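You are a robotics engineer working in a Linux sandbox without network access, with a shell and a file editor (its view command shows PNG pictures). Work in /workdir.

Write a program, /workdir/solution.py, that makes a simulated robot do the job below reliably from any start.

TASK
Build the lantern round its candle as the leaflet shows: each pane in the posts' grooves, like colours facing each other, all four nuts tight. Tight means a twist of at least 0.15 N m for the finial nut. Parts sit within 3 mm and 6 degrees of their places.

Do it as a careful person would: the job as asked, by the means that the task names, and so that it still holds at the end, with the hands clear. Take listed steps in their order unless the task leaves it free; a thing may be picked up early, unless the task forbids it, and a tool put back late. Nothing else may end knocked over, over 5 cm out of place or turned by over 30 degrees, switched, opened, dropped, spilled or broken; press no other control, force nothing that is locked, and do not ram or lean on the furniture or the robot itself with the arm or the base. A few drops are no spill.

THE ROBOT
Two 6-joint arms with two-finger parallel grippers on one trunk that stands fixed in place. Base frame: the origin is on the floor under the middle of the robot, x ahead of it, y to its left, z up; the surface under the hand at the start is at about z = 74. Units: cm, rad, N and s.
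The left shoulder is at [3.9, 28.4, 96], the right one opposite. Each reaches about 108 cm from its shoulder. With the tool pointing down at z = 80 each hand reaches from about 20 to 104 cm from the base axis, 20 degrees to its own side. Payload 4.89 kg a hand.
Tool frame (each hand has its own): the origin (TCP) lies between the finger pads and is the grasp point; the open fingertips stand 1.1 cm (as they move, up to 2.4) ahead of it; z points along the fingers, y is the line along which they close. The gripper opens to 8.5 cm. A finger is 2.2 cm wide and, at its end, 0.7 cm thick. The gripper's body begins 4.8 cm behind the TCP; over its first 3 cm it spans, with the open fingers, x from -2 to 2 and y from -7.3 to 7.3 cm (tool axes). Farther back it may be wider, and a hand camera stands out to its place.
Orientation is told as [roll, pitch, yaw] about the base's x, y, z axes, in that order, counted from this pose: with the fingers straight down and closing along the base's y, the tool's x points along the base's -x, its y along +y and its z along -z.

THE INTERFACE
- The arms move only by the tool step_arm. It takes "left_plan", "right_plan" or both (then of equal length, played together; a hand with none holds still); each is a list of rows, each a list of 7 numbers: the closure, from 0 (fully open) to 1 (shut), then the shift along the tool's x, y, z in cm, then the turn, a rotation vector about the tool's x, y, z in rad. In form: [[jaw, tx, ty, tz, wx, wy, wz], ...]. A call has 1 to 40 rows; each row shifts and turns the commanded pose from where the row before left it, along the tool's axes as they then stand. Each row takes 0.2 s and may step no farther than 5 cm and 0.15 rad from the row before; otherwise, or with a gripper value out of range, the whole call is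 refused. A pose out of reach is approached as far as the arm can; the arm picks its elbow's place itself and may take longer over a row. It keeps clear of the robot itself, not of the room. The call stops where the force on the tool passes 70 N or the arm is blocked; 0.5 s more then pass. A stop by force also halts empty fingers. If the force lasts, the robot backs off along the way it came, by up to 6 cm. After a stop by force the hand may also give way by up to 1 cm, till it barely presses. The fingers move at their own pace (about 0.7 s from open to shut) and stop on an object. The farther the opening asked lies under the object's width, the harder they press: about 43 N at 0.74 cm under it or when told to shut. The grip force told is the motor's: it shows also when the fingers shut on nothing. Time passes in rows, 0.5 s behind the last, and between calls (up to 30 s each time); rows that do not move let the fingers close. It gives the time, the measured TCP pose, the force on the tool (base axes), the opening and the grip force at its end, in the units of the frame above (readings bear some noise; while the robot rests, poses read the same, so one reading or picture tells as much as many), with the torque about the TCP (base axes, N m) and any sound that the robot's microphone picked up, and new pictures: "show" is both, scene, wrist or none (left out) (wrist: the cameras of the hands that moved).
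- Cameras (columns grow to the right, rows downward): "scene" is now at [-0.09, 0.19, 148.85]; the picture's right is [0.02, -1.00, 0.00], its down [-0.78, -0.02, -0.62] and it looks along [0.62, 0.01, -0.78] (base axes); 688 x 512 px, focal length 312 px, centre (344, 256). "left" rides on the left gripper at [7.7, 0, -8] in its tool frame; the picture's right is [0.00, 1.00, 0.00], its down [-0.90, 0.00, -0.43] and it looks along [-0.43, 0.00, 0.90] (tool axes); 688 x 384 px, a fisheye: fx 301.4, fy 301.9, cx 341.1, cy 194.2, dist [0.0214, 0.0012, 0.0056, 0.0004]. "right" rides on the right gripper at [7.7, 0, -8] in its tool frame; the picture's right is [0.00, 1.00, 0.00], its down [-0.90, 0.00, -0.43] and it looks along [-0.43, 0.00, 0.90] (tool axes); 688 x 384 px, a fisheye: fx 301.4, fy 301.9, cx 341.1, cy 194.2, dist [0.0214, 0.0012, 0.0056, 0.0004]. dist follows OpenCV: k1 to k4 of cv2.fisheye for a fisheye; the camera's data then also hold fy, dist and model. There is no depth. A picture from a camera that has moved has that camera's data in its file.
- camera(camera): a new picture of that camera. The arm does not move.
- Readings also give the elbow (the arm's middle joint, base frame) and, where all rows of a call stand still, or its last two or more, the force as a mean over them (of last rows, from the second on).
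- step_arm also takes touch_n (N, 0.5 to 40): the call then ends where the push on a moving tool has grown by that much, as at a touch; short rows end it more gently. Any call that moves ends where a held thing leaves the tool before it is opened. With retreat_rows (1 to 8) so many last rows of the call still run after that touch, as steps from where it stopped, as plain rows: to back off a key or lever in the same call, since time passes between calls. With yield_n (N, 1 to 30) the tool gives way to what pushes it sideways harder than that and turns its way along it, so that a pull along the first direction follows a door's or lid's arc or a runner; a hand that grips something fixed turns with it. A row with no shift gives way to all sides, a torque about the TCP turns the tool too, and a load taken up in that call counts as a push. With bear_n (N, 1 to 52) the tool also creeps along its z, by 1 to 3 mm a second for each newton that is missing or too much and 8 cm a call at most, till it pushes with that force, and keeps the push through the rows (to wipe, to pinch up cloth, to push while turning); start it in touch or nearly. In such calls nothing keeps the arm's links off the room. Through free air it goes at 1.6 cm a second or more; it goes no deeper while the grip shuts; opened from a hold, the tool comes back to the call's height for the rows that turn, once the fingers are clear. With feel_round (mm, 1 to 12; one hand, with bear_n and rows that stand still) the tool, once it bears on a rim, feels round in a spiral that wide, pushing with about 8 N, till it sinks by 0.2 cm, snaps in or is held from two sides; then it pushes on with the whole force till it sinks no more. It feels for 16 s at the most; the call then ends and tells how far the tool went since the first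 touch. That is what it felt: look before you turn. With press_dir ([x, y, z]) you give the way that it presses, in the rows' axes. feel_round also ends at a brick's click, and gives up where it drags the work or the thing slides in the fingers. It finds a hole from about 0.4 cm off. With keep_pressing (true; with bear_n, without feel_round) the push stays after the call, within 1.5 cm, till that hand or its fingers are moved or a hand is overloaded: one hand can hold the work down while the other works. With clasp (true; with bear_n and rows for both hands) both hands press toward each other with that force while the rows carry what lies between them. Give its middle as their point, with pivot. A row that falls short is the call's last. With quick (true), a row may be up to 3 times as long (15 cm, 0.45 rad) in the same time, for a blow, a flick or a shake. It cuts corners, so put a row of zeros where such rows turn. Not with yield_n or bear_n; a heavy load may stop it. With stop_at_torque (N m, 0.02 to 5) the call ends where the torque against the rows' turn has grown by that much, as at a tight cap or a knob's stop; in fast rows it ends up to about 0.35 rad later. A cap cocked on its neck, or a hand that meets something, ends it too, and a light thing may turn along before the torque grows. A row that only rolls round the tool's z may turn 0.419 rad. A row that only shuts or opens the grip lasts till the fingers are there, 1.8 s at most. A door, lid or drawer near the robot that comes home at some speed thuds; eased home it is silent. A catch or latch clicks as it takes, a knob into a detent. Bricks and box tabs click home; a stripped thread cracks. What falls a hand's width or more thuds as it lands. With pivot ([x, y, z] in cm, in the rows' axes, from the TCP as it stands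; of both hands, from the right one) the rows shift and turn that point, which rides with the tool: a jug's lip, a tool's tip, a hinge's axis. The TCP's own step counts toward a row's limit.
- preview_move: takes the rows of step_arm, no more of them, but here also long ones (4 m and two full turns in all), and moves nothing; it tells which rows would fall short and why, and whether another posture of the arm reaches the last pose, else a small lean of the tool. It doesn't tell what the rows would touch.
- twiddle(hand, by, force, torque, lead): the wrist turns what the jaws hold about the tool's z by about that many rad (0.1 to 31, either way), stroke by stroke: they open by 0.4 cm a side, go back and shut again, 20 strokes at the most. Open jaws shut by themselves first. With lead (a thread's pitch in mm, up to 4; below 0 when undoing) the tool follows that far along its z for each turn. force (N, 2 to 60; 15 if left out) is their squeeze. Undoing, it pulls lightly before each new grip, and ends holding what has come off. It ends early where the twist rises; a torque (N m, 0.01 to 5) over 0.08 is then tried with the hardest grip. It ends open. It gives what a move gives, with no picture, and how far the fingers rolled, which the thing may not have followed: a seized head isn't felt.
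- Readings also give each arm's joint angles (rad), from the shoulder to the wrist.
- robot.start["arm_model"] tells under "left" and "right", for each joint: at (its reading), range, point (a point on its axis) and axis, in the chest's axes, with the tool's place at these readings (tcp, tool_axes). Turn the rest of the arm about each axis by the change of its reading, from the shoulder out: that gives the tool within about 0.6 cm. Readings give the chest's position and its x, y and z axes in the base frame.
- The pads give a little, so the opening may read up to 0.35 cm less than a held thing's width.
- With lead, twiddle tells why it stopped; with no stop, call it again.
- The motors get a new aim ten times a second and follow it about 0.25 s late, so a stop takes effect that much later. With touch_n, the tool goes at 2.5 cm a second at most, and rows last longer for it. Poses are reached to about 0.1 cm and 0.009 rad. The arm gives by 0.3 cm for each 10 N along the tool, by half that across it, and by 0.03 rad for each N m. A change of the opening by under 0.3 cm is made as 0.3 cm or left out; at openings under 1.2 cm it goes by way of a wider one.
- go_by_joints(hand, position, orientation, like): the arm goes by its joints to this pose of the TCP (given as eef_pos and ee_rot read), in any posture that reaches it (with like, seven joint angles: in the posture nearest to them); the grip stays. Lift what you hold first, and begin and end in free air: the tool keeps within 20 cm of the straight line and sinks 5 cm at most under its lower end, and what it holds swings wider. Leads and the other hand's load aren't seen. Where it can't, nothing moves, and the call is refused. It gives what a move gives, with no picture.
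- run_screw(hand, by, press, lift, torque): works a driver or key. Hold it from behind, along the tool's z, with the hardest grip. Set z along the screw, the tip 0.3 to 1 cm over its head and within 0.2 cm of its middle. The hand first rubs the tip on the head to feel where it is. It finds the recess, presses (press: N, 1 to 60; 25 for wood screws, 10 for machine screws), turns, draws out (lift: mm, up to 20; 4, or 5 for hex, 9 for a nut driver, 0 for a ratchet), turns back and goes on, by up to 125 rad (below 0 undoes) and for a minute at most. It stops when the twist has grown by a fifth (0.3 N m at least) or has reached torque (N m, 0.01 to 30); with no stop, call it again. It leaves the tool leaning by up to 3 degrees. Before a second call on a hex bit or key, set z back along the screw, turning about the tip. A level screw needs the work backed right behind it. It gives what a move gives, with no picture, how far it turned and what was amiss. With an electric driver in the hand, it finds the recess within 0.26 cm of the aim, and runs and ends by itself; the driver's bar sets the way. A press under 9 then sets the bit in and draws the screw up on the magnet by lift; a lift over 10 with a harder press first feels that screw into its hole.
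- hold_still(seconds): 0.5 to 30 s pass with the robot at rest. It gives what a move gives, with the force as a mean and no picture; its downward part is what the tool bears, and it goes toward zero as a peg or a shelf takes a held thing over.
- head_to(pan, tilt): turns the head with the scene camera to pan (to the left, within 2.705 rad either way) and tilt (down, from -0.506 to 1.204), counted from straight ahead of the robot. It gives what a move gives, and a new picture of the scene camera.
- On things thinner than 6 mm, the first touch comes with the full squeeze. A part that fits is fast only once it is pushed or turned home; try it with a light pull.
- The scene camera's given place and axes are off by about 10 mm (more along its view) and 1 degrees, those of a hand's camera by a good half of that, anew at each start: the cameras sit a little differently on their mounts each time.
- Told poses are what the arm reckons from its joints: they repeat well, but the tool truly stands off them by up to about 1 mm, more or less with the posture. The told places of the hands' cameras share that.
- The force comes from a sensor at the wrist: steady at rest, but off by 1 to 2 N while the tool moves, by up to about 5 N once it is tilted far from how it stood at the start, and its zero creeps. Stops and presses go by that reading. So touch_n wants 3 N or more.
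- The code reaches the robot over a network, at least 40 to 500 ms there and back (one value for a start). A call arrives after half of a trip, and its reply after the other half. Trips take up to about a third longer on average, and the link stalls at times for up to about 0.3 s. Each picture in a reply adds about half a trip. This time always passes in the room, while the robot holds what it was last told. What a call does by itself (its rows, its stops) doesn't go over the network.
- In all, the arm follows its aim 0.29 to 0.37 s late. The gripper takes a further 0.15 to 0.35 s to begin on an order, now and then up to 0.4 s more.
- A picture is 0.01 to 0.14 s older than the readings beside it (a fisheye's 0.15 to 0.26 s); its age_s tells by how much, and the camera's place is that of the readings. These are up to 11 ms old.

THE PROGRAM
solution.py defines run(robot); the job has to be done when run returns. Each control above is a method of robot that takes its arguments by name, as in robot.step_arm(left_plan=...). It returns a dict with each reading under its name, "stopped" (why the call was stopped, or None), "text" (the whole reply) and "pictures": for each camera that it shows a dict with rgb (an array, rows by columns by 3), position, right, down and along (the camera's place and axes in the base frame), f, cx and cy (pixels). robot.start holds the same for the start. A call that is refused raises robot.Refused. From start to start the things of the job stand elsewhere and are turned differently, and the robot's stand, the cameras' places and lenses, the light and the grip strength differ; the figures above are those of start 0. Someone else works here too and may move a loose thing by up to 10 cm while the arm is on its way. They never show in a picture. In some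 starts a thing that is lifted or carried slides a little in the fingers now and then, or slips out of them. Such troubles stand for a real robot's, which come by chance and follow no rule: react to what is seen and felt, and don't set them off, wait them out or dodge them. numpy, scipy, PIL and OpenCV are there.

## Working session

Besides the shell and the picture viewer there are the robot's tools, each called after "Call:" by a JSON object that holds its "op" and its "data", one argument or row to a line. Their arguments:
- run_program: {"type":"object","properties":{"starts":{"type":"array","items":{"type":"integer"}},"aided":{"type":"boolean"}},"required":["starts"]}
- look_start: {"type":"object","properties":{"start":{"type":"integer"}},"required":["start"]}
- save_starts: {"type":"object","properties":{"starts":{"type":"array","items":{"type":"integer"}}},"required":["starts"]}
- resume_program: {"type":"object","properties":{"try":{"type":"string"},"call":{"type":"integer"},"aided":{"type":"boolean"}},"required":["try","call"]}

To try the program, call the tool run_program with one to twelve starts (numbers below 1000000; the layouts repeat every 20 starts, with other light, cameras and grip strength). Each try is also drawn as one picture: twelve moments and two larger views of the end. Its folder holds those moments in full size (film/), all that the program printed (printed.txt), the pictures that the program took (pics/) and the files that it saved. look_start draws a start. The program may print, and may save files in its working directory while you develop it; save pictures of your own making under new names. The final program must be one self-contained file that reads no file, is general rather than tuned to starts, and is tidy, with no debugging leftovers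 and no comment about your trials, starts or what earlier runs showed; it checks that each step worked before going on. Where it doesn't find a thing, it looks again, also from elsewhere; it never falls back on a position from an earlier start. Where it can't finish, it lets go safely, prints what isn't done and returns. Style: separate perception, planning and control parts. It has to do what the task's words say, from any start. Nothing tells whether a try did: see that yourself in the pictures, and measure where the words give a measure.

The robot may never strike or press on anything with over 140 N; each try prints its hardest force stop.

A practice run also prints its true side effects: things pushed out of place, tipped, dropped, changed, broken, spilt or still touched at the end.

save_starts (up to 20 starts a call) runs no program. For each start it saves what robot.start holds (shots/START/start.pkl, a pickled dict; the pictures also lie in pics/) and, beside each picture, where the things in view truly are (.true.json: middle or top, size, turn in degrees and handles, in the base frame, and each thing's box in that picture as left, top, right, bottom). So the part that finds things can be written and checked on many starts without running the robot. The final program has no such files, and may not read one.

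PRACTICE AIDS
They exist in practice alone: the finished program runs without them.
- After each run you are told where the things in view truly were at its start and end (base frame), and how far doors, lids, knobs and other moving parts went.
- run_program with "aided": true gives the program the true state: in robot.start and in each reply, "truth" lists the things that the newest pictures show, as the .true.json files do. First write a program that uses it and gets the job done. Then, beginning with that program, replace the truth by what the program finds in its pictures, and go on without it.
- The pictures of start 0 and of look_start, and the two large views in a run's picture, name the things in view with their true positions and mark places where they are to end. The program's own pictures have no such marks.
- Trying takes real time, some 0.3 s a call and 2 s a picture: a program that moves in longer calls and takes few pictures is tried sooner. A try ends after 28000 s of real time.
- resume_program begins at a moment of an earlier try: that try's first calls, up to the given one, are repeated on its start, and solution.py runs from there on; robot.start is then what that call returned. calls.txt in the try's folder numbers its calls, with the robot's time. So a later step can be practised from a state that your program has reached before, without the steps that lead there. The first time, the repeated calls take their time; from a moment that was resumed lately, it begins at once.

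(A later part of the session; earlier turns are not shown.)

```bash
cd /workdir && ls runs | tail -20 && wc -l src/*.py && cat src/g_job.py
```

```text
016_start8
016_start9
017_start4
018_start0
019_start1
019_start2
019_start3
019_start4
019_start5
019_start6
019_start7
019_start8
020_start10
020_start11
020_start13
020_start3
020_start4
020_start5
020_start8
020_start9
  226 src/a_geometry.py
  291 src/b_fit.py
  225 src/c_find.py
  114 src/c_measure.py
  147 src/d_plan.py
   75 src/d_reach.py
  129 src/e_control.py
   77 src/f_screw.py
  429 src/g_job.py
 1713 total
from f_screw import *
# =============================================================================
# The job
# =============================================================================

OUTWARD = {"left": 1, "right": -1}
NOMINAL_TABLE = 74.0
SURVEY_SPOTS = ((48, 32), (68, 32), (88, 32), (84, 9), (66, 9), (48, 9))
CALIBRATION_POSES = (((0, 0, 28), 0, 0), ((0, 4, 20), -QUARTER, 0.4), ((0, -4, 19), -QUARTER, -0.45),
                     ((0, 4, 19), QUARTER, -0.45), ((0, 0, 18), QUARTER, 0), ((0, 0, 18), 0, 0))
PLACE_TOLERANCE, TURN_TOLERANCE = 0.3, np.radians(6)
TRIES = 5


class Job:
    """Keeps track of what is where, and builds the lantern part by part."""

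    def __init__(self, robot):
        self.arms = {side: Arm(robot, side) for side in OUTWARD}
        self.table = NOMINAL_TABLE
        self.bases = {}             # the base's pose as each hand reckons it
        self.built = {}             # for each filled seat, the part, posed from the base
        self.tight = []             # the seats of the nuts that are tight
        self.loose = []             # all that stands beside the lantern
        self.screwing = None
        self.jostled = False        # whether the lantern may have been pushed since it was last located
        self.table_top = None
        self.surveys = 0

    # ---- what is where

    def lantern(self, side="left"):
        base = self.bases[side]
        return [Thing("base", base)] + [Thing(part.kind, base @ part.pose, part.colour) for part in self.built.values()]

    def things(self, side="left", without=None):
        return [thing for thing in self.loose if thing is not without] + self.lantern(side)

    def hands(self):
        return {side: (arm.reach, arm.aim) for side, arm in self.arms.items()}

    def move_lantern(self, side, base):
        change = base @ inverse(self.bases[side])
        self.bases = {hand: change @ old for hand, old in self.bases.items()}

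    # ---- moving about

    def safe_height(self, arm, tool):
        if not self.bases:
            return self.table + 22
        return max(safe_height(self.things(), frame, arm.held) for frame in (arm.aim, tool))

    def go(self, arm, tool):
        """Takes this hand to a pose, once the other one is out of the way."""
        for other in self.arms.values():
            if other is not arm:
                self.park(other)
        arm.travel(tool, self.safe_height(arm, tool))

    def park(self, arm):
        rest = tool_pose([45, 50 * OUTWARD[arm.side], self.table + 30])
        if gap(arm.aim, rest) > 1:
            arm.travel(rest, self.safe_height(arm, rest))

    def view_from(self, arm, tool):
        self.go(arm, arm.reach.within(tool))
        return arm.loaded(arm.look())

    # ---- looking

    def survey_views(self, arm):
        """Pictures of the hand's half of the table. Each survey takes them from other places."""
        x, y = ((0, 0), (4, 5), (-4, -4))[self.surveys % 3]
        if not arm.held:
            arm.grip(FULL_OPENING)
        views = [self.view_from(arm, tool_pose([ahead + x, (aside + y) * OUTWARD[arm.side], self.table + 33],
                                               0, -0.2 if ahead < 80 else 0))
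                 for ahead, aside in SURVEY_SPOTS]
        arm.wood = wood_tint(views, self.table)
        for view in views:
            view.wood = arm.wood
        return views

    def survey_both(self):
        views = {side: self.survey_views(arm) for side, arm in self.arms.items()}
        self.surveys += 1
        return views, Evidence(views["left"] + views["right"], self.table)

    def get_bearings(self):
        """Finds the base, calibrates each hand's camera on it, and maps the table."""
        self.bases = {}
        views, evidence = self.survey_both()
        base, bases = Finder(evidence).base(), {}
        if base is None:
            raise Setback("the base isn't to be seen")
        for side in ("right", "left"):
            arm = self.arms[side]
            close = [self.view_from(arm, tool_pose(base[:3, 3] + offset, yaw, tilt))
                     for offset, yaw, tilt in CALIBRATION_POSES]
            fit, arm.mount = calibrate(close + views[side], base)
            print("      calibration", side, fit.share(), P(fit.pose), fit.mount_step) #DBG
            if fit.share() < 0.75:
                raise Setback("the base isn't where it was seen")
            bases[side] = fit.pose
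            for view in views[side]:
                view.camera = view.tool @ arm.mount
        self.bases, self.table = bases, np.mean([base[2, 3] for base in bases.values()])
        self.take_stock(Evidence(views["left"] + views["right"], self.table))

    def take_stock(self, evidence):
        finder = Finder(evidence)
        self.loose = finder.all_round(self.bases["left"], Counter(seat.kind for seat in SEATS if seat not in self.built))
        self.table_top = finder.top
        print("\n      stock", [(t.name, *np.round(t.pose[:2, 3], 1).tolist()) for t in self.loose]) #DBG

    def survey(self):
        """Maps the table anew, and follows the lantern if it has been moved."""
        views, evidence = self.survey_both()
        base, parts, views = self.bases["left"], list(self.built.values()), views["left"] + views["right"]
        fit = fit_lantern(views, base, parts, [], 0.5)
        print("      resurvey", fit.share(), P(inverse(base) @ fit.pose)) #DBG
        found = Finder(evidence).base(any(part.kind == "roof" for part in parts)) if fit.share() < 0.55 else None
        if found is not None:
            guess = upright([*found[:2, 3], base[2, 3]], yaw_of(base) + wrapped(yaw_of(found) - yaw_of(base), QUARTER))
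            fit = max(fit, fit_lantern(views, guess, parts, [], 1.5), key=Fit.share)
        if fit.share() >= 0.55 and corner_shift(base, fit.pose) > 0.25:
            self.move_lantern("left", fit.pose)
            self.jostled = True
        self.take_stock(evidence)

    def locate_lantern(self, arm):
        """Measures the lantern's place from three sides."""
        base = self.bases[arm.side]
        spot = [*base[:2, 3], self.safe_height(arm, tool_pose(base[:3, 3])) + 1]
        views = [self.view_from(arm, arm.reach.upright_tool(spot, roll)) for roll in (-2.1, 0, 2.1)]
        fit = fit_lantern(views, base, list(self.built.values()), self.loose, 0.4)
        print(f"      located {arm.side}: {len(fit.met)} {fit.share():.2f}", P(inverse(base) @ fit.pose)[[0, 1, 5]], self.jostled) #DBG
        if not self.jostled: return #DBG
        if fit.share() >= 0.55:
            self.move_lantern(arm.side, fit.pose)
            self.jostled = False

    def sight_lantern(self, arm, view):
        """Checks that the lantern stands where it did, as far as the view shows it."""
        base = self.bases[arm.side]
        fit = fit_lantern([view], base, list(self.built.values()), self.loose, 0.2)
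        print(f"      lantern: {len(fit.met)} {fit.share():.2f}", P(inverse(base) @ fit.pose)[[0, 1, 5]]) #DBG
        if len(fit.met) >= 30 and (fit.share() < 0.35 or corner_shift(base, fit.pose) > 0.5):
            self.jostled = True
            raise Setback("the lantern isn't where it was")

    def remeasure(self, arm, thing, view):
        found = measure_standing(view, thing, self.things(arm.side, thing))
        if found is None:
            raise Setback(f"the {thing.name} isn't where it was seen")
        thing.pose = found

    def look_over(self, transfer):
        """Checks from the safe height that the part is there, and how it stands; a post's grooves till they are plain."""
        arm, thing = self.arms[transfer.side], transfer.thing
        pick, views = thing.pose @ transfer.grip, []
        arm.grip(HANDLING[thing.kind].opening)
        above = arm.reach.within(at_height(pick, self.safe_height(arm, pick) + 1))
        for tool in (above, *(arm.reach.upright_tool(above[:3, 3], roll) @ pose([-4, 0, -2]) for roll in (QUARTER, -QUARTER))):
            views.append(self.view_from(arm, tool))
            self.remeasure(arm, thing, views[-1])
            if thing.kind != "post":
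                return
            thing.pose, clarity = grooves_ahead(views, thing.pose)
            print("      grooves", round(clarity, 2)) #DBG
            if clarity > 0.25:
                return

    def confirm(self, arm, part):
        """Looks at a part that was just put down. Returns its pose, or None where it can't be made out."""
        above = at_height(tool_pose(part.pose[:3, 3], yaw_of(arm.aim)), self.safe_height(arm, arm.aim) + 2)
        for tool in (above, above @ pose([-4, 3, -2]), above @ pose([-4, -3, -2])):
            found = measure_standing(self.view_from(arm, tool), part, self.things(arm.side), 0.25)
            if found is not None:
                return found
        return None

    # ---- choosing

    def open_seats(self, name):
        return [seat for seat in SEATS if seat.name == name and seat not in self.built]

    def plan_to_seat(self, thing):
        return plan_assembly(self.hands(), thing, self.open_seats(thing.name), self.bases["left"], self.things())

    def plan_aside(self, thing):
        if thing.kind not in STANDS_ALONE:
            return None
        seats = open_spots(self.hands(), thing, self.bases["left"], self.things(), self.table_top)
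        return plan_transfer(self.hands(), thing, seats, self.bases["left"], self.things())

    def choose(self, parts):
        """A transfer of one of the parts to a seat, or else to a spot from which it can get there."""
        for plan in (self.plan_to_seat, self.plan_aside):
            transfer = next(filter(None, map(plan, parts)), None)
            if transfer:
                return transfer
        raise Setback(f"no hand can get at the {parts[0].name}")

    # ---- picking up

    def pick_up(self, transfer):
        arm, thing, handling = self.arms[transfer.side], transfer.thing, HANDLING[transfer.thing.kind]
        above = thing.top + 3.5
        arm.grip(handling.opening)
        self.go(arm, at_height(thing.pose @ transfer.grip, above + 1.5))
        self.remeasure(arm, thing, arm.look())
        pick = thing.pose @ transfer.grip
        arm.move(at_height(pick, above))
        if arm.feel(pick):
            raise Setback(f"something is in the way of the {thing.name}")
        arm.grip(0)
        if not handling.width[0] <= arm.opening <= handling.width[1]:
            raise Setback(f"the fingers didn't close on the {thing.name}")
        landing = between_pads(inverse(arm.pose) @ pick, thing.kind == "roof")
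        arm.held = Thing(thing.kind, landing @ inverse(transfer.grip), thing.colour)
        self.loose.remove(thing)
        arm.move(arm.reach.within(raised(arm.aim, 3.2), SPARE_REACH), stride=0.8)

    # ---- putting down

    def line_up(self, arm, goal, entry):
        """Brings the load's foot just over the entry above the goal, allowing for any slide in the fingers."""
        def tool(height):
            return at_height(goal, self.bases[arm.side][2, 3] + entry + height) @ inverse(arm.held.pose)

        for _ in range(4):
            self.go(arm, arm.reach.within(tool(1.5), SPARE_REACH))
            view = arm.look()
            if sits_steady(view, arm.held):
                break
            slide, before = measure_slide(view, arm.held), tool(0)
            if slide is None:
                raise Setback(f"the {arm.held.name} has slid in the fingers")
            arm.held.pose = slide @ arm.held.pose
            if corner_shift(before, tool(0)) < 0.15:
                break
        if gap(goal, self.bases[arm.side]) < BASE_HALF * 1.5:
            self.sight_lantern(arm, arm.loaded(view))
        arm.follow(tool(0.3), stride=1.0)
        arm.centre_load(goal)

    def lower(self, arm, goal):
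        """Lets the load from just over its entry into its hole or grooves, and down till it stands."""
        def short():
            return arm.load_pose[2, 3] - goal[2, 3]

        at_entry = short() - 0.3
        if arm.feel(raised(arm.aim, -min(1.5, short() + 0.4)), 4, 0.15) and short() > 0.35:
            print("      caught at", short(), arm.force) #DBG
            self.jostled = True
            arm.feel_round(3)
            print("      felt round", short(), P(inverse(goal) @ arm.load_pose), arm.force) #DBG
            if short() > max(at_entry - 0.4, 0.35):
                raise Setback(f"the {arm.held.name} doesn't go in")
        for force in (6, 9, 12):
            if short() < 0.35:
                break
            if not arm.feel(raised(arm.aim, -max(short() - 1, 0)), force):
                arm.feel(raised(arm.aim, -short() - 0.4), force, 0.15)
            print("      lowered", force, short(), arm.force) #DBG
        if short() > 0.5:
            raise Setback(f"the {arm.held.name} doesn't go all the way down")

    def put_on(self, arm, goal):
        """Puts the load into its place in the lantern; a nut is started on its thread."""
        entry = HANDLING[arm.held.kind].entry
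        if arm.held.kind == "nut":
            self.screwing = Screwing(arm)
            turn = yaw_of(self.screwing.wound_up(goal[:3, 3]) @ arm.held.pose)
            self.line_up(arm, upright(goal[:3, 3], turn), entry)
            self.screwing.start()
        else:
            self.line_up(arm, goal, entry)
            self.lower(arm, goal)

    def set_down(self, arm, goal):
        """Stands the load on the table or in the rack, by touch."""
        tool = goal @ inverse(arm.held.pose)
        self.go(arm, arm.reach.within(raised(tool, 4), SPARE_REACH))
        if not arm.feel(raised(tool, 0.8), 6):
            arm.feel(raised(tool, -0.8), 4, 0.15)

    def put_back(self, arm, thing):
        """Returns the load to where it was taken from; a post is stood on the table instead."""
        self.rise(arm)
        goals, base = [thing.pose], self.bases[arm.side]
        if thing.kind == "post":
            spots = open_spots(self.hands(), thing, base, self.things(), self.table_top)
            goals = [base @ seat.pose for seat in spots
                     if clearance(arm.reach, base @ seat.pose @ inverse(arm.held.pose), arm.held, self.things()) > 0.4] + goals
            slide = measure_slide(arm.look(), arm.held)
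            if slide is not None:
                arm.held.pose = slide @ arm.held.pose
        self.set_down(arm, goals[0])
        arm.release(HANDLING[thing.kind].opening - 0.4)

    def rise(self, arm):
        height = max(arm.aim[2, 3], self.safe_height(arm, arm.aim))
        arm.follow(arm.reach.within(at_height(arm.aim, height), SPARE_REACH), stride=1.5)

    # ---- the whole

    def bring(self, transfer):
        """Carries out a transfer. Returns the part as it then stands."""
        arm, thing = self.arms[transfer.side], transfer.thing
        print(f"   t={arm.reading['time_s']} {transfer.side} {thing.name} from", thing.pose[:2, 3], "yaw", round(yaw_of(thing.pose @ transfer.grip), 2), "tilt", round(lean_of(transfer.grip), 2), "to", transfer.place[:3, 3]) #DBG
        if self.jostled:
            self.locate_lantern(arm)
        part = Thing(thing.kind, self.bases[arm.side] @ transfer.place, thing.colour)
        self.pick_up(transfer)
        try:
            (self.put_on if transfer.seat in SEATS else self.set_down)(arm, part.pose)
        except Setback:
            if arm.held:
                print("      putting back") #DBG
                self.put_back(arm, thing)
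            elif gap(arm.aim @ inverse(transfer.grip), part.pose) < 1:      # lost right over its place: it may be in
                arm.release(HANDLING[thing.kind].opening - 0.4)
                if self.confirm(arm, part) is not None:
                    return part
            raise
        arm.release(HANDLING[thing.kind].opening - 0.4)
        if thing.kind != "nut" or transfer.seat not in SEATS:
            if self.jostled:
                self.locate_lantern(arm)
                part.pose = self.bases[arm.side] @ transfer.place
            found = self.confirm(arm, part)
            part.pose = part.pose if found is None else found
        return part

    def fill(self, name):
        """Puts one more part of this name into the lantern. Returns its seat."""
        parts = sorted((thing for thing in self.loose if thing.name == name), key=lambda thing: -thing.pose[0, 3])
        if not parts:
            raise Setback(f"no {name} is to be seen")
        for _ in range(3):
            transfer = self.choose(parts)
            self.look_over(transfer)
            transfer = self.choose([transfer.thing])
            part, base = self.bring(transfer), self.bases[transfer.side]
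            miss = inverse(base @ transfer.place) @ part.pose
            print("      seated", P(miss)[[0, 1, 5]]) #DBG
            if transfer.seat in SEATS and gap(miss, pose()) < PLACE_TOLERANCE and abs(yaw_of(miss)) < TURN_TOLERANCE:
                self.built[transfer.seat] = Thing(part.kind, transfer.place @ miss if name == "roof" else transfer.place, part.colour)
                if len(self.built) in (1, 5, 9, 10) and not self.jostled: self.locate_lantern(self.arms[transfer.side]) #DBG
                return transfer.seat
            self.loose.append(part)
            parts = [part]
        raise Setback(f"the {name} doesn't come to sit right")

    def fasten(self, seat):
        """Screws the nut that was last put on tight."""
        arm = self.screwing.arm
        position = (self.bases[arm.side] @ seat.pose @ grip_on("nut", 0, 0))[:3, 3]
        if np.linalg.norm(arm.aim[:3, 3] - position) > 1.5:
            arm.release(HANDLING["nut"].opening)
            self.go(arm, self.screwing.wound_up(position + 3.5 * UP))
            if arm.feel(self.screwing.wound_up(position)):
                raise Setback("something is in the way of the nut")
        self.screwing.finish(position)
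        self.tight.append(seat)

    def free_the_nuts(self):
        """Moves those nuts into the open that the finished lantern would keep the hands from."""
        base, seats = self.bases["left"], self.open_seats("nut")
        finished = [Thing("base", base)] + [Thing(seat.kind, base @ seat.pose) for seat in SEATS if seat.kind != "nut"]
        fixtures = [thing for thing in self.loose if thing.kind in ("leaflet", "board", "rack")]
        for nut in [thing for thing in self.loose if thing.kind == "nut" and gap(thing.pose, base) < 18]:
            if not plan_assembly(self.hands(), nut, seats, base, finished + fixtures):
                transfer = self.plan_aside(nut)
                if transfer:
                    self.look_over(transfer)
                    self.loose.append(self.bring(transfer))

    def free_hands(self):
        for arm in self.arms.values():
            if not arm.held and arm.jaw == 1:
                arm.grip(min(arm.opening + 1.5, FULL_OPENING))
            self.rise(arm)

    def persist(self, step, *arguments):
        """Carries out a step; after a setback it looks round afresh and tries again."""
        for attempt in range(TRIES):
            try:
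                if attempt:
                    self.free_hands()
                    if self.bases:
                        self.survey()
                return step(*arguments)
            except Setback as setback:
                if attempt == TRIES - 1 or any(arm.held for arm in self.arms.values()):
                    raise
                print(f"Looking again: {setback}.")

    def build(self):
        self.persist(self.get_bearings)
        for name in [seat.name for seat in SEATS]:
            seat = self.persist(self.fill, name)
            if name == "candle":
                self.persist(self.free_the_nuts)
            if name == "nut":
                self.persist(self.fasten, seat)

    def undone(self):
        return [seat.name for seat in SEATS if seat not in (self.tight if seat.kind == "nut" else self.built)]

    def withdraw(self):
        self.free_hands()
        for arm in self.arms.values():
            self.park(arm)


def run(robot):
    job = Job(robot)
    try:
        job.build()
        print("The lantern is built, and its four nuts are tight.")
    except (Setback, robot.Refused) as setback:
        print(f"Stopping: {setback}. Not done: {', '.join(job.undone())}.")
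    try:
        job.withdraw()
    except (Setback, robot.Refused) as setback:
        print(f"The hands couldn't be drawn back: {setback}.")
```

```bash
cd /workdir && cat src/c_measure.py src/e_control.py src/f_screw.py
```

```text
from c_find import *
# =============================================================================
# Perception: measuring things from close by
# =============================================================================

EDGES = {"base": base_edges, "candle": candle_edges, "post": post_edges, "roof": roof_edges, "nut": nut_edges,
         "amber pane": lambda eye: pane_edges(eye, AMBER), "violet pane": lambda eye: pane_edges(eye, VIOLET)}
ROUND = ("candle", "nut")
SOUND = 0.7


def hidden_by(things, eye, points):
    hidden = np.zeros(len(points), bool)
    for thing in things:
        for solid in thing.solids:
            hidden |= solid.hides(eye, points)
    return hidden


def group_edges(members, screens=()):
    """One edge model for things whose poses are given in a common frame; the screens only hide edges."""
    def model(eye):
        edges = Edges()
        for member in members:
            own = EDGES[member.name](carry_points(inverse(member.pose), eye))
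            own.rows[:, :3] = own.rows[:, :3] @ member.pose[:3, :3].T
            own.rows[:, 0] += member.pose[:3, 3]
            others = [other for other in (*members, *screens) if other is not member]
            keep = ~hidden_by(others, eye, own.rows[:, 0] + 0.02 * UP)
            edges.rows = np.concatenate([edges.rows, own.rows[keep]])
            edges.names = np.concatenate([edges.names, own.names[keep]])
        return edges
    return model


def soundness(fit):
    """The share of the edges that were met. Of a pane, which is seen edge on, the top's sides and ends tell most."""
    return (fit.share() + fit.share("side") + fit.share("end")) / 3 if "end" in fit.names else fit.share()


def best_fit(views, model, start, spread, trials, others=()):
    """Fits from the start pose and, unless that is convincing, also from the start nudged by each trial."""
    def fit(trial):
        return fit_edges(views, model, nudged(start, np.array(trial, float)), spread, (10, 6, 3, 1.5, 1.5),
                         hidden=lambda view, points: hidden_by(others, view.eye, points))

    best = fit([0] * 6)
    return best if soundness(best) > 0.92 else max([best, *map(fit, trials)], key=soundness)


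def measure_standing(view, thing, others, leeway=0.5):
    """Where a thing stands that is within about the leeway of its supposed place, or None."""
    spread = (leeway, leeway, 0, 0, 0, 0 if thing.kind in ROUND else 0.16 * leeway)
    trials = [(*at, 0, 0, 0) for at in corners(0.7 * leeway)]
    if thing.kind == "post":
        trials += [(0, 0, 0, 0, 0, turn * leeway) for turn in (-1.2, -0.6, 0.6, 1.2)]
    fit = best_fit([view], EDGES[thing.name], thing.pose, spread, trials, others)
    print(f"      standing {thing.name}: {soundness(fit):.2f}", P(inverse(thing.pose) @ fit.pose)[[0, 1, 5]]) #DBG
    return fit.pose if soundness(fit) > SOUND else None


def grooves_ahead(views, frame):
    """The post's frame, turned so that the grooves face its x and y, and how clear that is."""
    notch = np.array([[0.66, 0, POST_HEIGHT], [0.76, 0, POST_HEIGHT], [0.86, 0, POST_HEIGHT]])
    depth = np.zeros(4)
    for quarter in range(4):
        side = frame @ upright([0, 0, 0], quarter * QUARTER)
        for view in views:
            middle, left, right = (tints(view.colours(view.project(carry_points(side, notch + [0, y, 0]))))
                                   for y in (0, 0.55, -0.55))
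            depth[quarter] += min(np.linalg.norm(middle - flank, axis=1).mean() for flank in (left, right)) / len(views)
    first = int(np.argmax(depth + np.roll(depth, -1)))
    grooved, plain = np.roll(depth, -first).reshape(2, 2)
    return frame @ upright([0, 0, 0], first * QUARTER), float(grooved.min() - plain.max())


def between_pads(change, spins):
    """The part of a change, in the tool's axes, that a thing clamped between two flat pads can make."""
    return pose(change[:3, 3] * [1, 0, 1], rotation(rotation_vector(change) * [0, 1, spins]))


def sits_steady(view, held):
    """Whether a thing, given in the tool's frame, still sits so in the fingers."""
    model = group_edges([held])
    if held.kind in ROUND:                          # their outlines tell a shift across the view, and little else
        fit = fit_edges([view], model, view.tool, (0.3, 0.05, 0, 0, 0, 0), (8, 4, 2, 1.5))
        print(f"      held {held.name}: {soundness(fit):.2f}", P(inverse(view.tool) @ fit.pose)[:2]) #DBG
        return abs(carry_points(inverse(view.tool), fit.pose[:3, 3])[0]) < 0.17
    fit = fit_edges([view], model, view.tool, (0.03, 0.05, 0.03, 0.005, 0.003, 0.005), (3, 2, 1.5))
    print(f"      held {held.name}: {soundness(fit):.2f}", P(inverse(view.tool) @ fit.pose)) #DBG
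    return soundness(fit) > 0.8


def measure_slide(view, held):
    """How a thing, given in the tool's frame, has slid in the fingers, or None if that can't be seen."""
    if held.kind in ROUND:
        return None
    spins = held.kind == "roof"
    pitch, spin = (0.03, 0.15) if spins else (0.1, 0.005)
    trials = [(x, 0, 0, 0, 1.2 * turn * pitch, 1.2 * turn * spin) for x in (-0.3, 0, 0.3) for turn in (-1, 0, 1) if x or turn]
    fit = best_fit([view], group_edges([held]), view.tool, (0.3, 0.05, 0.2, 0.005, pitch, spin), trials)
    print(f"      SLID {held.name}: {soundness(fit):.2f}", P(inverse(view.tool) @ fit.pose)) #DBG
    return between_pads(inverse(view.tool) @ fit.pose, spins) if soundness(fit) > SOUND else None


def fit_lantern(views, base, parts, others, leeway):
    """Fits the base, with the posts and roof that are on it so far. The parts' poses count from the base."""
    rigid = [Thing("base", pose())] + [part for part in parts if part.kind in ("post", "roof")]
    model = group_edges(rigid, [part for part in parts if part not in rigid])
    return fit_edges(views, model, base, (leeway, leeway, 0, 0, 0, 0.1 * leeway), (4 + 8 * leeway, 5, 2.5, 1.5, 1.5),
                     hidden=lambda view, points: hidden_by(others, view.eye, points))


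def P(T): return np.r_[T[:3,3],rotation_vector(T)] #DBG
from d_plan import *
# =============================================================================
# Control: one arm
# =============================================================================


class Setback(Exception):
    """A step didn't work out, and is to be tried anew after a fresh look."""


class Arm:
    """Moves one hand through poses, grips, and takes the hand's pictures."""

    STILL = [0.0] * 6

    def __init__(self, robot, side):
        self.robot, self.side = robot, side
        self.reach = Reach(robot.start, side)
        self.mount, self.wood = NOMINAL_MOUNT, None
        self.reading = robot.start
        self.aim = self.pose
        self.jaw = 0.0
        self.held = None            # the thing in the fingers, posed in the tool's frame

    @property
    def pose(self):
        axes = Rotation.from_euler("xyz", self.reading[self.side + "_ee_rot"]).as_matrix()
        return pose(self.reading[self.side + "_eef_pos"], axes @ FINGERS_DOWN)

    @property
    def opening(self):
        return self.reading[self.side + "_width"]

    @property
    def force(self):
        return np.array(self.reading.get(self.side + "_mean force", self.reading[self.side + "_ft_force"]))

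    @property
    def twist(self):
        return self.reading[self.side + "_moment"][2]

    @property
    def wrist_angle(self):
        return self.reading[self.side + "_joint angles"][-1]

    @property
    def load_pose(self):
        return self.pose @ self.held.pose

    def send(self, rows, **options):
        """Plays rows. Returns why the call was stopped, or None."""
        plan = [[float(value) for value in (self.jaw, *row)] for row in rows]
        self.reading = self.robot.step_arm(**{self.side + "_plan": plan}, **options)
        self.aim = self.pose
        self.check_hold()
        return self.reading["stopped"]

    def check_hold(self):
        if self.held and self.opening < HANDLING[self.held.kind].width[0] - 0.03:
            name, self.held = self.held.name, None
            raise Setback(f"the {name} left the {self.side} hand")

    def follow(self, *targets, stride=4.0, **options):
        """Goes through the targets. Returns why it stopped early, or None."""
        frames = [self.aim]
        for target in targets:
            frames += self.reach.path(frames[-1], target, stride)
        steps = [inverse(before) @ after for before, after in zip(frames, frames[1:])]
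        rows = [[*step[:3, 3], *rotation_vector(step)] for step in steps] + [self.STILL] * 2
        for first in range(0, len(rows), 40):
            stopped = self.send(rows[first:first + 40], **options)
            if stopped:
                return stopped
        self.aim = frames[-1]
        return None

    def move(self, *targets, stride=4.0):
        """Goes through free air."""
        for _ in range(3):
            stopped = self.follow(*targets, stride=stride)
            if stopped:
                raise Setback(f"the {self.side} hand was stopped: {stopped}")
            miss = inverse(self.aim) @ self.pose
            if np.linalg.norm(miss[:3, 3]) < 0.12 and np.linalg.norm(rotation_vector(miss)) < 0.012:
                return
            self.aim, targets = self.pose, targets[-1:]
        if np.linalg.norm(miss[:3, 3]) > 0.5:
            raise Setback(f"the {self.side} hand fell short of its aim")

    def travel(self, target, height):
        """Goes up to the height, across, and down to the target."""
        ends = [self.reach.within(at_height(frame, max(height, frame[2, 3])), SPARE_REACH) for frame in (self.aim, target)]
        self.move(*[frame for frame, end in zip(ends, (self.aim, target)) if frame[2, 3] > end[2, 3] + 0.05], target)

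    def feel(self, target, force=5.0, stride=0.45):
        """Goes slowly to the target. True if it touched something on the way."""
        return self.follow(target, stride=stride, touch_n=force) is not None

    def centre_load(self, goal):
        """Takes out what the arm missed in landing, so that the load's foot is right over the goal."""
        for _ in range(3):
            miss = (goal[:3, 3] - self.load_pose[:3, 3]) * [1, 1, 0]
            if np.abs(miss).max() < 0.035:
                return
            self.follow(shifted(self.aim, miss))

    def feel_round(self, width):
        """Bears down and circles till the load finds its way in."""
        self.send([self.STILL] * 3, bear_n=5, feel_round=width, press_dir=[float(x) for x in -self.pose[2, :3]])

    def grip(self, opening):
        aim, self.jaw = self.aim, float(np.clip(1 - opening / FULL_OPENING, 0, 1))
        if not self.send([self.STILL]):
            self.aim = aim

    def release(self, opening):
        self.held = None
        self.grip(opening)

    def look(self):
        picture = self.robot.camera(camera=self.side)["pictures"][self.side]
        view = View(picture, self.pose[:3, 3], self.mount, self.opening)
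        view.wood = self.wood
        return view

    def loaded(self, view):
        """The view, with what the hand's load hides left out."""
        view.load = [solid.moved(view.tool) for solid in self.held.solids] if self.held else []
        return view
from e_control import *
# =============================================================================
# Control: screwing a nut on
# =============================================================================


class Screwing:
    """Screws one nut down its rod, stroke by stroke, and counts how far it has turned."""

    WOUND_UP, ROLL_STEP, STROKE_STEPS = 2.5, 0.4, 13
    PITCH, LEAST_TURN = 0.1, 30.0
    SNUG, TIGHT = 0.12, 0.3
    CLEAR = 3.4

    def __init__(self, arm):
        self.arm, self.turned = arm, 0.0

    def wound_up(self, position):
        """The upright tool at this position, with the wrist turned back for a stroke."""
        return self.arm.reach.upright_tool(position, self.WOUND_UP)

    def stroke(self, lead=0.0, **options):
        """Turns clockwise as far as the wrist goes. True if the twist stopped it."""
        arm, before = self.arm, self.arm.wrist_angle
        row = [0, 0, lead * self.ROLL_STEP / (2 * np.pi), 0, 0, self.ROLL_STEP]
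        stopped = arm.send([row] * self.STROKE_STEPS + [arm.STILL], stop_at_torque=self.SNUG, **options)
        print("      stroke", round(arm.wrist_angle - before, 2), arm.pose[:3, 3], arm.force, arm.twist, arm.opening, stopped) #DBG
        self.turned += abs(arm.wrist_angle - before)
        return stopped is not None

    def start(self):
        """Lowers the nut from just over the rod's tip, gives it a first turn, and tries it with a light pull."""
        arm, self.turned = self.arm, 0.0
        if not arm.feel(raised(arm.aim, -1.0), 3, 0.1):
            raise Setback("the nut didn't meet its rod")
        print("      nut touch", arm.load_pose[:3, 3]) #DBG
        self.stroke(bear_n=3)
        arm.move(raised(arm.aim, 0.1))
        caught = arm.feel(raised(arm.aim, 0.4), 3, 0.05)
        print("      pull", caught, arm.pose[:3, 3], arm.force) #DBG
        if not caught:
            raise Setback("the nut hasn't caught its thread")

    def grip_anew(self, tool):
        """Lets go of the nut, turns to the tool pose and grips again. Returns the twist read with open fingers."""
        arm = self.arm
        arm.release(self.CLEAR)
        back = arm.reach.unwound_yaw(tool) - arm.reach.unwound_yaw(arm.pose)
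        count = int(abs(back) / self.ROLL_STEP) + 1
        arm.send([[0, 0, 0, 0, 0, -back / count]] * count + [arm.STILL])
        arm.move(tool)
        idle = arm.twist
        arm.grip(0)
        if arm.opening < HANDLING["nut"].width[0]:
            raise Setback("the nut isn't on its rod")
        return idle

    def tighten(self, position):
        """Turns on in small steps. True once the nut holds against the full twist."""
        arm = self.arm
        idle = self.grip_anew(arm.reach.upright_tool(position, 1.5))
        for _ in range(30):
            arm.send([[0, 0, 0, 0, 0, 0.03]] * 2 + [arm.STILL] * 2)
            print("      tighten", round(arm.twist - idle, 2), end="") #DBG
            if abs(arm.twist - idle) >= self.TIGHT:
                return True
        return False

    def finish(self, position):
        """Runs the nut down, with the TCP at the position, tightens it and lets go."""
        for _ in range(14):
            self.grip_anew(self.wound_up(position))
            if self.stroke(self.PITCH) and self.turned > self.LEAST_TURN and self.tighten(position):
                print("\n      turned", self.turned) #DBG
                self.arm.release(self.CLEAR)
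                return
        raise Setback("the nut doesn't come tight")
```

```bash
cd /workdir && cat src/d_plan.py src/d_reach.py; cat ov.py lg.py dbg.py
```

```text
from d_reach import *
# =============================================================================
# Planning: the order of work, grips and free ways
# =============================================================================

# The leaflet's steps after the base. Poses count from the base; a post's grooves face its x and y.
SEATS = [
    Thing("candle", pose(BASE_FLOOR * UP)),
    *(Thing("post", upright(at + BASE_FLOOR * UP, (2 + n) * QUARTER)) for n, at in enumerate(corners(ROD_OFFSET))),
    *(Thing("pane", upright(BASE_FLOOR * UP, n * QUARTER) @ pose([0, ROD_OFFSET, 0]), ("violet", "amber")[n % 2])
      for n in (3, 1, 0, 2)),
    Thing("roof", pose((BASE_FLOOR + POST_HEIGHT) * UP)),
    *(Thing("nut", pose(corners(ROD_OFFSET)[n] + (BASE_FLOOR + POST_HEIGHT + ROOF_PLATE) * UP)) for n in (0, 2, 1, 3)),
]


@dataclass(frozen=True)
class Handling:
    contact: float      # height over the foot at which the pads bear
    ahead: float        # how far that is ahead of the TCP
    opening: float      # the opening for closing in
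    width: tuple        # the openings that mean a good hold
    grips: int          # in how many turns the part can be gripped
    turns: int          # in how many turns it fits its seat
    entry: float        # height over the table at which its foot meets the lantern


HANDLING = {
    "candle": Handling(4.1, 0.8, 6.5, (3.9, 4.6), 24, 24, RING_TOP),
    "post": Handling(9.4, 0.6, 3.6, (1.8, 2.2), 4, 1, ROD_TOP),
    "pane": Handling(9.3, 0.9, 2.6, (0.15, 0.45), 2, 2, BASE_FLOOR + POST_HEIGHT),
    "roof": Handling(3.1, 1.3, 5.5, (3.3, 3.8), 8, 4, ROD_TOP),
    "nut": Handling(0.8, 1.85, 4.2, (2.2, 2.75), 24, 24, ROD_TOP),
}
STANDS_ALONE = ("candle", "post", "nut")
TILTS = (0.0, 0.2, -0.2, 0.35, -0.35, 0.5, -0.5)
SPARE_REACH, WRIST_RADIUS = 0.6, 6.0


def grip_on(kind, yaw, tilt):
    """The tool's pose in the part's frame. A leaning tool keeps its fingertips as high as an upright one."""
    handling = HANDLING[kind]
    return tool_pose((handling.contact + 0.9 * abs(tilt)) * UP, yaw, tilt) @ pose(-handling.ahead * UP)


@cache
def hand_skin(opening):
    """Points on the gripper and its camera, in the tool frame."""
    tip, half = fingertip(opening), opening / 2
    solids = [block(2.0, 7.3, 4.5, (0, 0, -9.2)), cylinder(3.9, 8, (0, 0, -17.2)),
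              block(1.3, 2.2, 4.6, (-4.3, 0, -12.3)), block(1.75, 2.0, 3.8, (8.05, 0, -11.6))]
    for side in (-1, 1):
        solids += [block(1.1, 0.68, 3.8, (0, side * (half + 0.68), tip - 3.8)),
                   block(1.75, 1.6, tip + 0.9, (0, side * (half + 1.6), -4.7)),
                   block(1.75, 0.7, 1.5, (0, side * (half + 3.9), -4.7))]
    return np.concatenate([solid.skin(0.9) for solid in solids])


def load_skin(held):
    return np.concatenate([solid.skin(0.9) for solid in held.solids])


def safe_height(things, tool, held=None):
    """The TCP's height at which hand and load pass over everything but the leaflet."""
    tops = [thing.top for thing in things if thing.kind != "leaflet"]
    points = hand_skin(2.0) if held is None else np.concatenate([hand_skin(2.0), load_skin(held)])
    return max(tops) + 1.5 - (points @ tool[2, :3]).min()


def clearance(reach, tool, held, things):
    """The least room that the hand has on its way between this pose and the safe height."""
    if reach.slack(tool) < SPARE_REACH or not reach.can_turn(tool):
        return -np.inf
    solids = [solid for thing in things if thing.kind == "leaflet" or gap(thing.pose, tool) < 26 for solid in thing.solids]
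    least, top = 3.0, safe_height(things, tool, held)
    for z in np.linspace(tool[2, 3], top, 2 + int((top - tool[2, 3]) / 2.5)):
        frame = reach.within(at_height(tool, z), SPARE_REACH)
        points = hand_skin(HANDLING[held.kind].opening)
        if gap(frame, tool) > 0.01:
            if held.kind not in ROUND:
                return -np.inf
            points = np.concatenate([points, load_skin(held)])
        points, wrist = carry_points(frame, points), np.array(reach.posture(frame)[1:3])
        for solid in solids:
            least = min(least, solid.distance(points).min(), solid.distance(wrist).min() - WRIST_RADIUS)
    return least


@dataclass
class Transfer:
    """Which hand takes which thing by which grip to which seat; place is the seat's pose in the turn chosen."""
    side: str
    thing: Thing
    grip: np.ndarray
    seat: Thing
    place: np.ndarray


def ways_to_pick(hands, thing, tilt, others):
    """For each grip that one of the hands, {side: (reach, tool pose)}, can take on the thing: side, grip and cost."""
    handling = HANDLING[thing.kind]
    for side, (reach, now) in hands.items():
        for grip in (grip_on(thing.kind, 2 * np.pi * n / handling.grips, tilt) for n in range(handling.grips)):
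            pick = thing.pose @ grip
            room = clearance(reach, pick, Thing(thing.kind, inverse(grip)), others)
            if room >= 0.4:
                yield side, grip, (0.04 * abs(pick[1, 3] - reach.shoulder[1]) - min(room, 2.5) - 0.3 * min(reach.slack(pick), 3)
                                   + 0.15 * abs(reach.unwound_yaw(pick) - reach.unwound_yaw(now)))


def plan_transfer(hands, thing, seats, base, things, tilts=TILTS):
    """The best way to bring the thing to one of the seats, with the least tilt and then in their order, or None."""
    turns, others = HANDLING[thing.kind].turns, [other for other in things if other is not thing]
    for tilt in tilts:
        picks = list(ways_to_pick(hands, thing, tilt, others))
        for seat in seats:
            options, rooms = [], {}
            for (side, grip, cost), turn in product(picks, range(turns)):
                place = seat.pose @ upright([0, 0, 0], 2 * np.pi * turn / turns)
                reach, tool = hands[side][0], base @ place @ grip
                key = side, round(yaw_of(tool) / 0.1)
                if key not in rooms:
                    rooms[key] = clearance(reach, tool, Thing(thing.kind, inverse(grip)), others)
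                if rooms[key] > 0.1:
                    effort = (0.1 * abs(reach.unwound_yaw(tool) - reach.unwound_yaw(thing.pose @ grip))
                              + 0.05 * gap(tool @ NOMINAL_MOUNT, base) - min(rooms[key], 1.5))
                    options.append((cost + effort, Transfer(side, thing, grip, seat, place)))
            if options:
                return min(options, key=lambda option: option[0])[1]
    return None


def plan_assembly(hands, thing, seats, base, things):
    """A nut can only be screwed on with the tool upright."""
    return plan_transfer(hands, thing, seats, base, things, TILTS[:1] if thing.kind == "nut" else TILTS)


def open_spots(hands, thing, base, things, table_top):
    """Seats for the thing on the table, counted from the base: in the open, and where both hands can reach."""
    spots = np.insert(table_top[::37], 2, base[2, 3] + 0.1, axis=1)
    room = np.min([solid.distance(spots) for other in things if other is not thing for solid in other.solids], 0)
    room = np.minimum(room, np.linalg.norm(spots - base[:3, 3], axis=1) - 14)
    merit = np.minimum(room, 9) - 0.1 * np.linalg.norm(spots - thing.pose[:3, 3], axis=1)
    handy = [n for n in np.argsort(-merit) if room[n] > 4 and spots[n, 0] < base[0, 3]
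             and all(reach.slack(tool_pose(spots[n] + 25 * UP)) > 3 for reach, _ in hands.values())]
    return [Thing(thing.kind, inverse(base) @ upright(spots[n] - 0.1 * UP, turn * QUARTER))
            for n in handy[:60:20] for turn in range(1 if thing.kind in ROUND else 4)]
from c_measure import *
# =============================================================================
# Planning: what an arm can reach
# =============================================================================


class Reach:
    """The geometry of one arm, elbow up, taken from the robot's own model of it."""

    WRIST_STOP = 2.95

    def __init__(self, start, side):
        model = start["arm_model"][side]
        points, across = np.array(model["point"]), np.array(model["axis"][1])
        spans = np.diff(points, axis=0)
        lengths = np.linalg.norm(spans - np.outer(spans @ across, across), axis=1)
        self.shoulder = points[0] + start["chest position"]
        self.offset = (points[5] - points[0]) @ across
        self.span = lengths[2] + lengths[3]
        self.drop = (model["tcp"] - points[5]) @ np.array(model["tool_axes"][2])
        wrist = model["tcp"] - self.drop * np.array(model["tool_axes"][2])
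        self.knuckle = np.linalg.norm(wrist - points[5])

    def posture(self, tool):
        """The arm's heading, its wrist's two joints (base frame) and the last joint's angle."""
        wrist = tool[:3, 3] - self.drop * tool[:3, 2]
        x, y, _ = wrist - self.shoulder
        heading = np.arctan2(y, x) - np.arcsin(self.offset / max(np.hypot(x, y), 20))
        out = np.cross(tool[:3, 2], [-np.sin(heading), np.cos(heading), 0])
        out /= np.linalg.norm(out)
        return heading, wrist, wrist - self.knuckle * out, np.arctan2(-out @ tool[:3, 1], -out @ tool[:3, 0])

    def slack(self, tool):
        """How many cm farther the arm could stretch; below zero where the pose is too far away."""
        inner = self.posture(tool)[2]
        return self.span - np.sqrt(max(((inner - self.shoulder) ** 2).sum() - self.offset ** 2, 0))

    def can_turn(self, tool):
        return abs(self.posture(tool)[3]) < self.WRIST_STOP

    def unwound_yaw(self, tool):
        """The tool's yaw, counted so that the last joint needn't pass its stop."""
        heading, _, _, roll = self.posture(tool)
        return heading + roll + wrapped(yaw_of(tool) - heading - roll)

    def upright_tool(self, position, roll):
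        """The tool pointing down at this position, with the last joint at this angle."""
        return tool_pose(position, self.posture(tool_pose(position))[0] + roll)

    def within(self, tool, spare=1.5):
        """The pose, drawn toward the shoulder as far as need be."""
        for _ in range(4):
            lack = spare - self.slack(tool)
            if lack <= 0:
                break
            heading = self.posture(tool)[0]
            tool = shifted(tool, -1.05 * lack * np.array([np.cos(heading), np.sin(heading), 0]))
        return tool

    def path(self, start, end, stride):
        """Poses from start to end that ease in and out and stay within reach."""
        yaws = [self.unwound_yaw(frame) for frame in (start, end)]
        first, last = (rotation([0, 0, -yaw]) @ frame[:3, :3] for yaw, frame in zip(yaws, (start, end)))
        swing, way = rotation_vector(first.T @ last), end[:3, 3] - start[:3, 3]
        spare = min(1.0, self.slack(start), self.slack(end)) - 0.3
        size = max(np.linalg.norm(way) / stride, (abs(yaws[1] - yaws[0]) + np.linalg.norm(swing)) / 0.14)
        for count in range(int(np.ceil(size + 1e-6)), 400):
            steps = np.array([0.35, 0.7, *np.ones(count - 2), 0.7, 0.35] if count > 2 and stride > 1 else np.ones(count))
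            frames = [self.within(pose(start[:3, 3] + part * way,
                                       rotation([0, 0, yaws[0] + part * (yaws[1] - yaws[0])])
                                       @ first @ rotation(part * swing)), spare)
                      for part in np.cumsum(steps) / steps.sum()]
            if np.linalg.norm(np.diff([frame[:3, 3] for frame in [start, *frames]], axis=0), axis=1).max() < 4.9:
                break
        return frames
import sys,glob,pickle
sys.path.insert(0,'/workdir/src')
from b_fit import *
from vw import grid
np.set_printoptions(precision=3,suppress=True,linewidth=170)
def P(T): return np.r_[T[:3,3],rotation_vector(T)]
def rdir(r): return glob.glob(f'/workdir/runs/{r:03d}_*')[0]
def lv(r,n):
    d=pickle.load(open(f'{rdir(r)}/view{n:03d}.pkl','rb')); v=View.__new__(View); v.load=[]; v.__dict__.update(d); v.rgb=v.rgb.astype(np.float32); return v
def show(v,box=None,f=3,fits=(),g=.6,at=None,size=(160,160)):
    if at is not None:
        c=v.project(np.array(at,float)); box=(int(np.clip(c[0]-size[0]/2,0,688-size[0])),int(np.clip(c[1]-size[1]/2,0,v.rgb.shape[0]-size[1])),*size)
    x0,y0,w,h=box or (0,0,688,v.rgb.shape[0])
    a=(255*(np.clip(v.rgb[y0:y0+h,x0:x0+w,::-1],0,255)/255.)**g).astype(np.uint8)
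    a=cv2.resize(a,None,fx=f,fy=f,interpolation=cv2.INTER_CUBIC)
    for model,T in fits:
        e=model(carry_points(inverse(T),v.eye)); W=carry_points(T,e.rows[:,0]); s=v.sees(W)
        for p,ok in zip(v.project(W),s):
            q=((p-[x0,y0]+.5)*f-.5)
            cv2.circle(a,(int(round(q[0])),int(round(q[1]))),1,(0,0,255) if ok else (255,128,0),-1)
    return a
def rdir(r): return glob.glob(f'/workdir/runs/{r:03d}_*')[0] if isinstance(r,int) else f'/workdir/runs/{r[0]:03d}_start{r[1]}'
"""parse logs: yields (run,start,view,caller,line)"""
from ov import *
import re,os
def entries(run,start):
    d=rdir((run,start)); f=d+'/log.txt'
    if not os.path.exists(f): f=d+'/printed.txt'
    cur=None; out=[]
    for l in open(f):
        m=re.search(r't=[\d.]+ (left|right) ([a-z ]+) from \[\s*(\S+)\s+(\S+?)\s*\] yaw (\S+) tilt (\S+)',l)
        if m: cur=dict(side=m[1],name=m[2],xy=(float(m[3]),float(m[4])),yaw=float(m[5]),tilt=float(m[6]))
        m=re.search(r'\[view (\d+) t=\d+ (\w+)\]\s+(standing|held) ([a-z ]+):',l)
        if m: out.append(dict(n=int(m[1]),by=m[2],what=m[3],name=m[4],cur=cur,line=l.strip()))
    return out
def surveys(run,st):
    d=rdir((run,st)); out=[]; cur=[]
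    for f in sorted(glob.glob(d+'/view*.pkl')):
        n=int(f[-7:-4]); v=lv((run,st),n)
        if 'survey_views' in v.by:
            cur.append(v)
            if len(cur)==12: out.append(cur); cur=[]
    from c_find import wood_tint
    for s in out:
        for h in (s[:6],s[6:]):
            w=wood_tint(h,74.02)
            for v in h: v.wood=w
    return out
import pickle as _pk, inspect as _in
np.set_printoptions(precision=3,suppress=True,linewidth=170)
_look=Arm.look; _N=[0]
def _look2(self):
    v=_look(self)
    d=dict(v.__dict__); d['rgb']=v.rgb.astype(np.uint8); d['side']=self.side; d['by']=[f.function for f in _in.stack()[1:5]]; d['t']=self.reading['time_s']; d['held']=self.held and (self.held.kind,self.held.pose.copy(),self.held.colour)
    _pk.dump(d,open('view%03d.pkl'%_N[0],'wb'))
    if 'survey_views' not in d['by'] and 'get_bearings' not in d['by']: print('   [view %d t=%.0f %s]'%(_N[0],d['t'],d['by'][d['by'][0]=='view_from']),end='')
    _N[0]+=1
    return v
Arm.look=_look2
import builtins as _b, io as _io
def print(*a,**k):
    s=_io.StringIO(); _b.print(*a,file=s,**k); s=s.getvalue()
    open('log.txt','a').write(s)
    if s.startswith(('Trying','Looking','Stopping','The ')): _b.print(s[:110],end='' if len(s)<=110 else '\n')
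```

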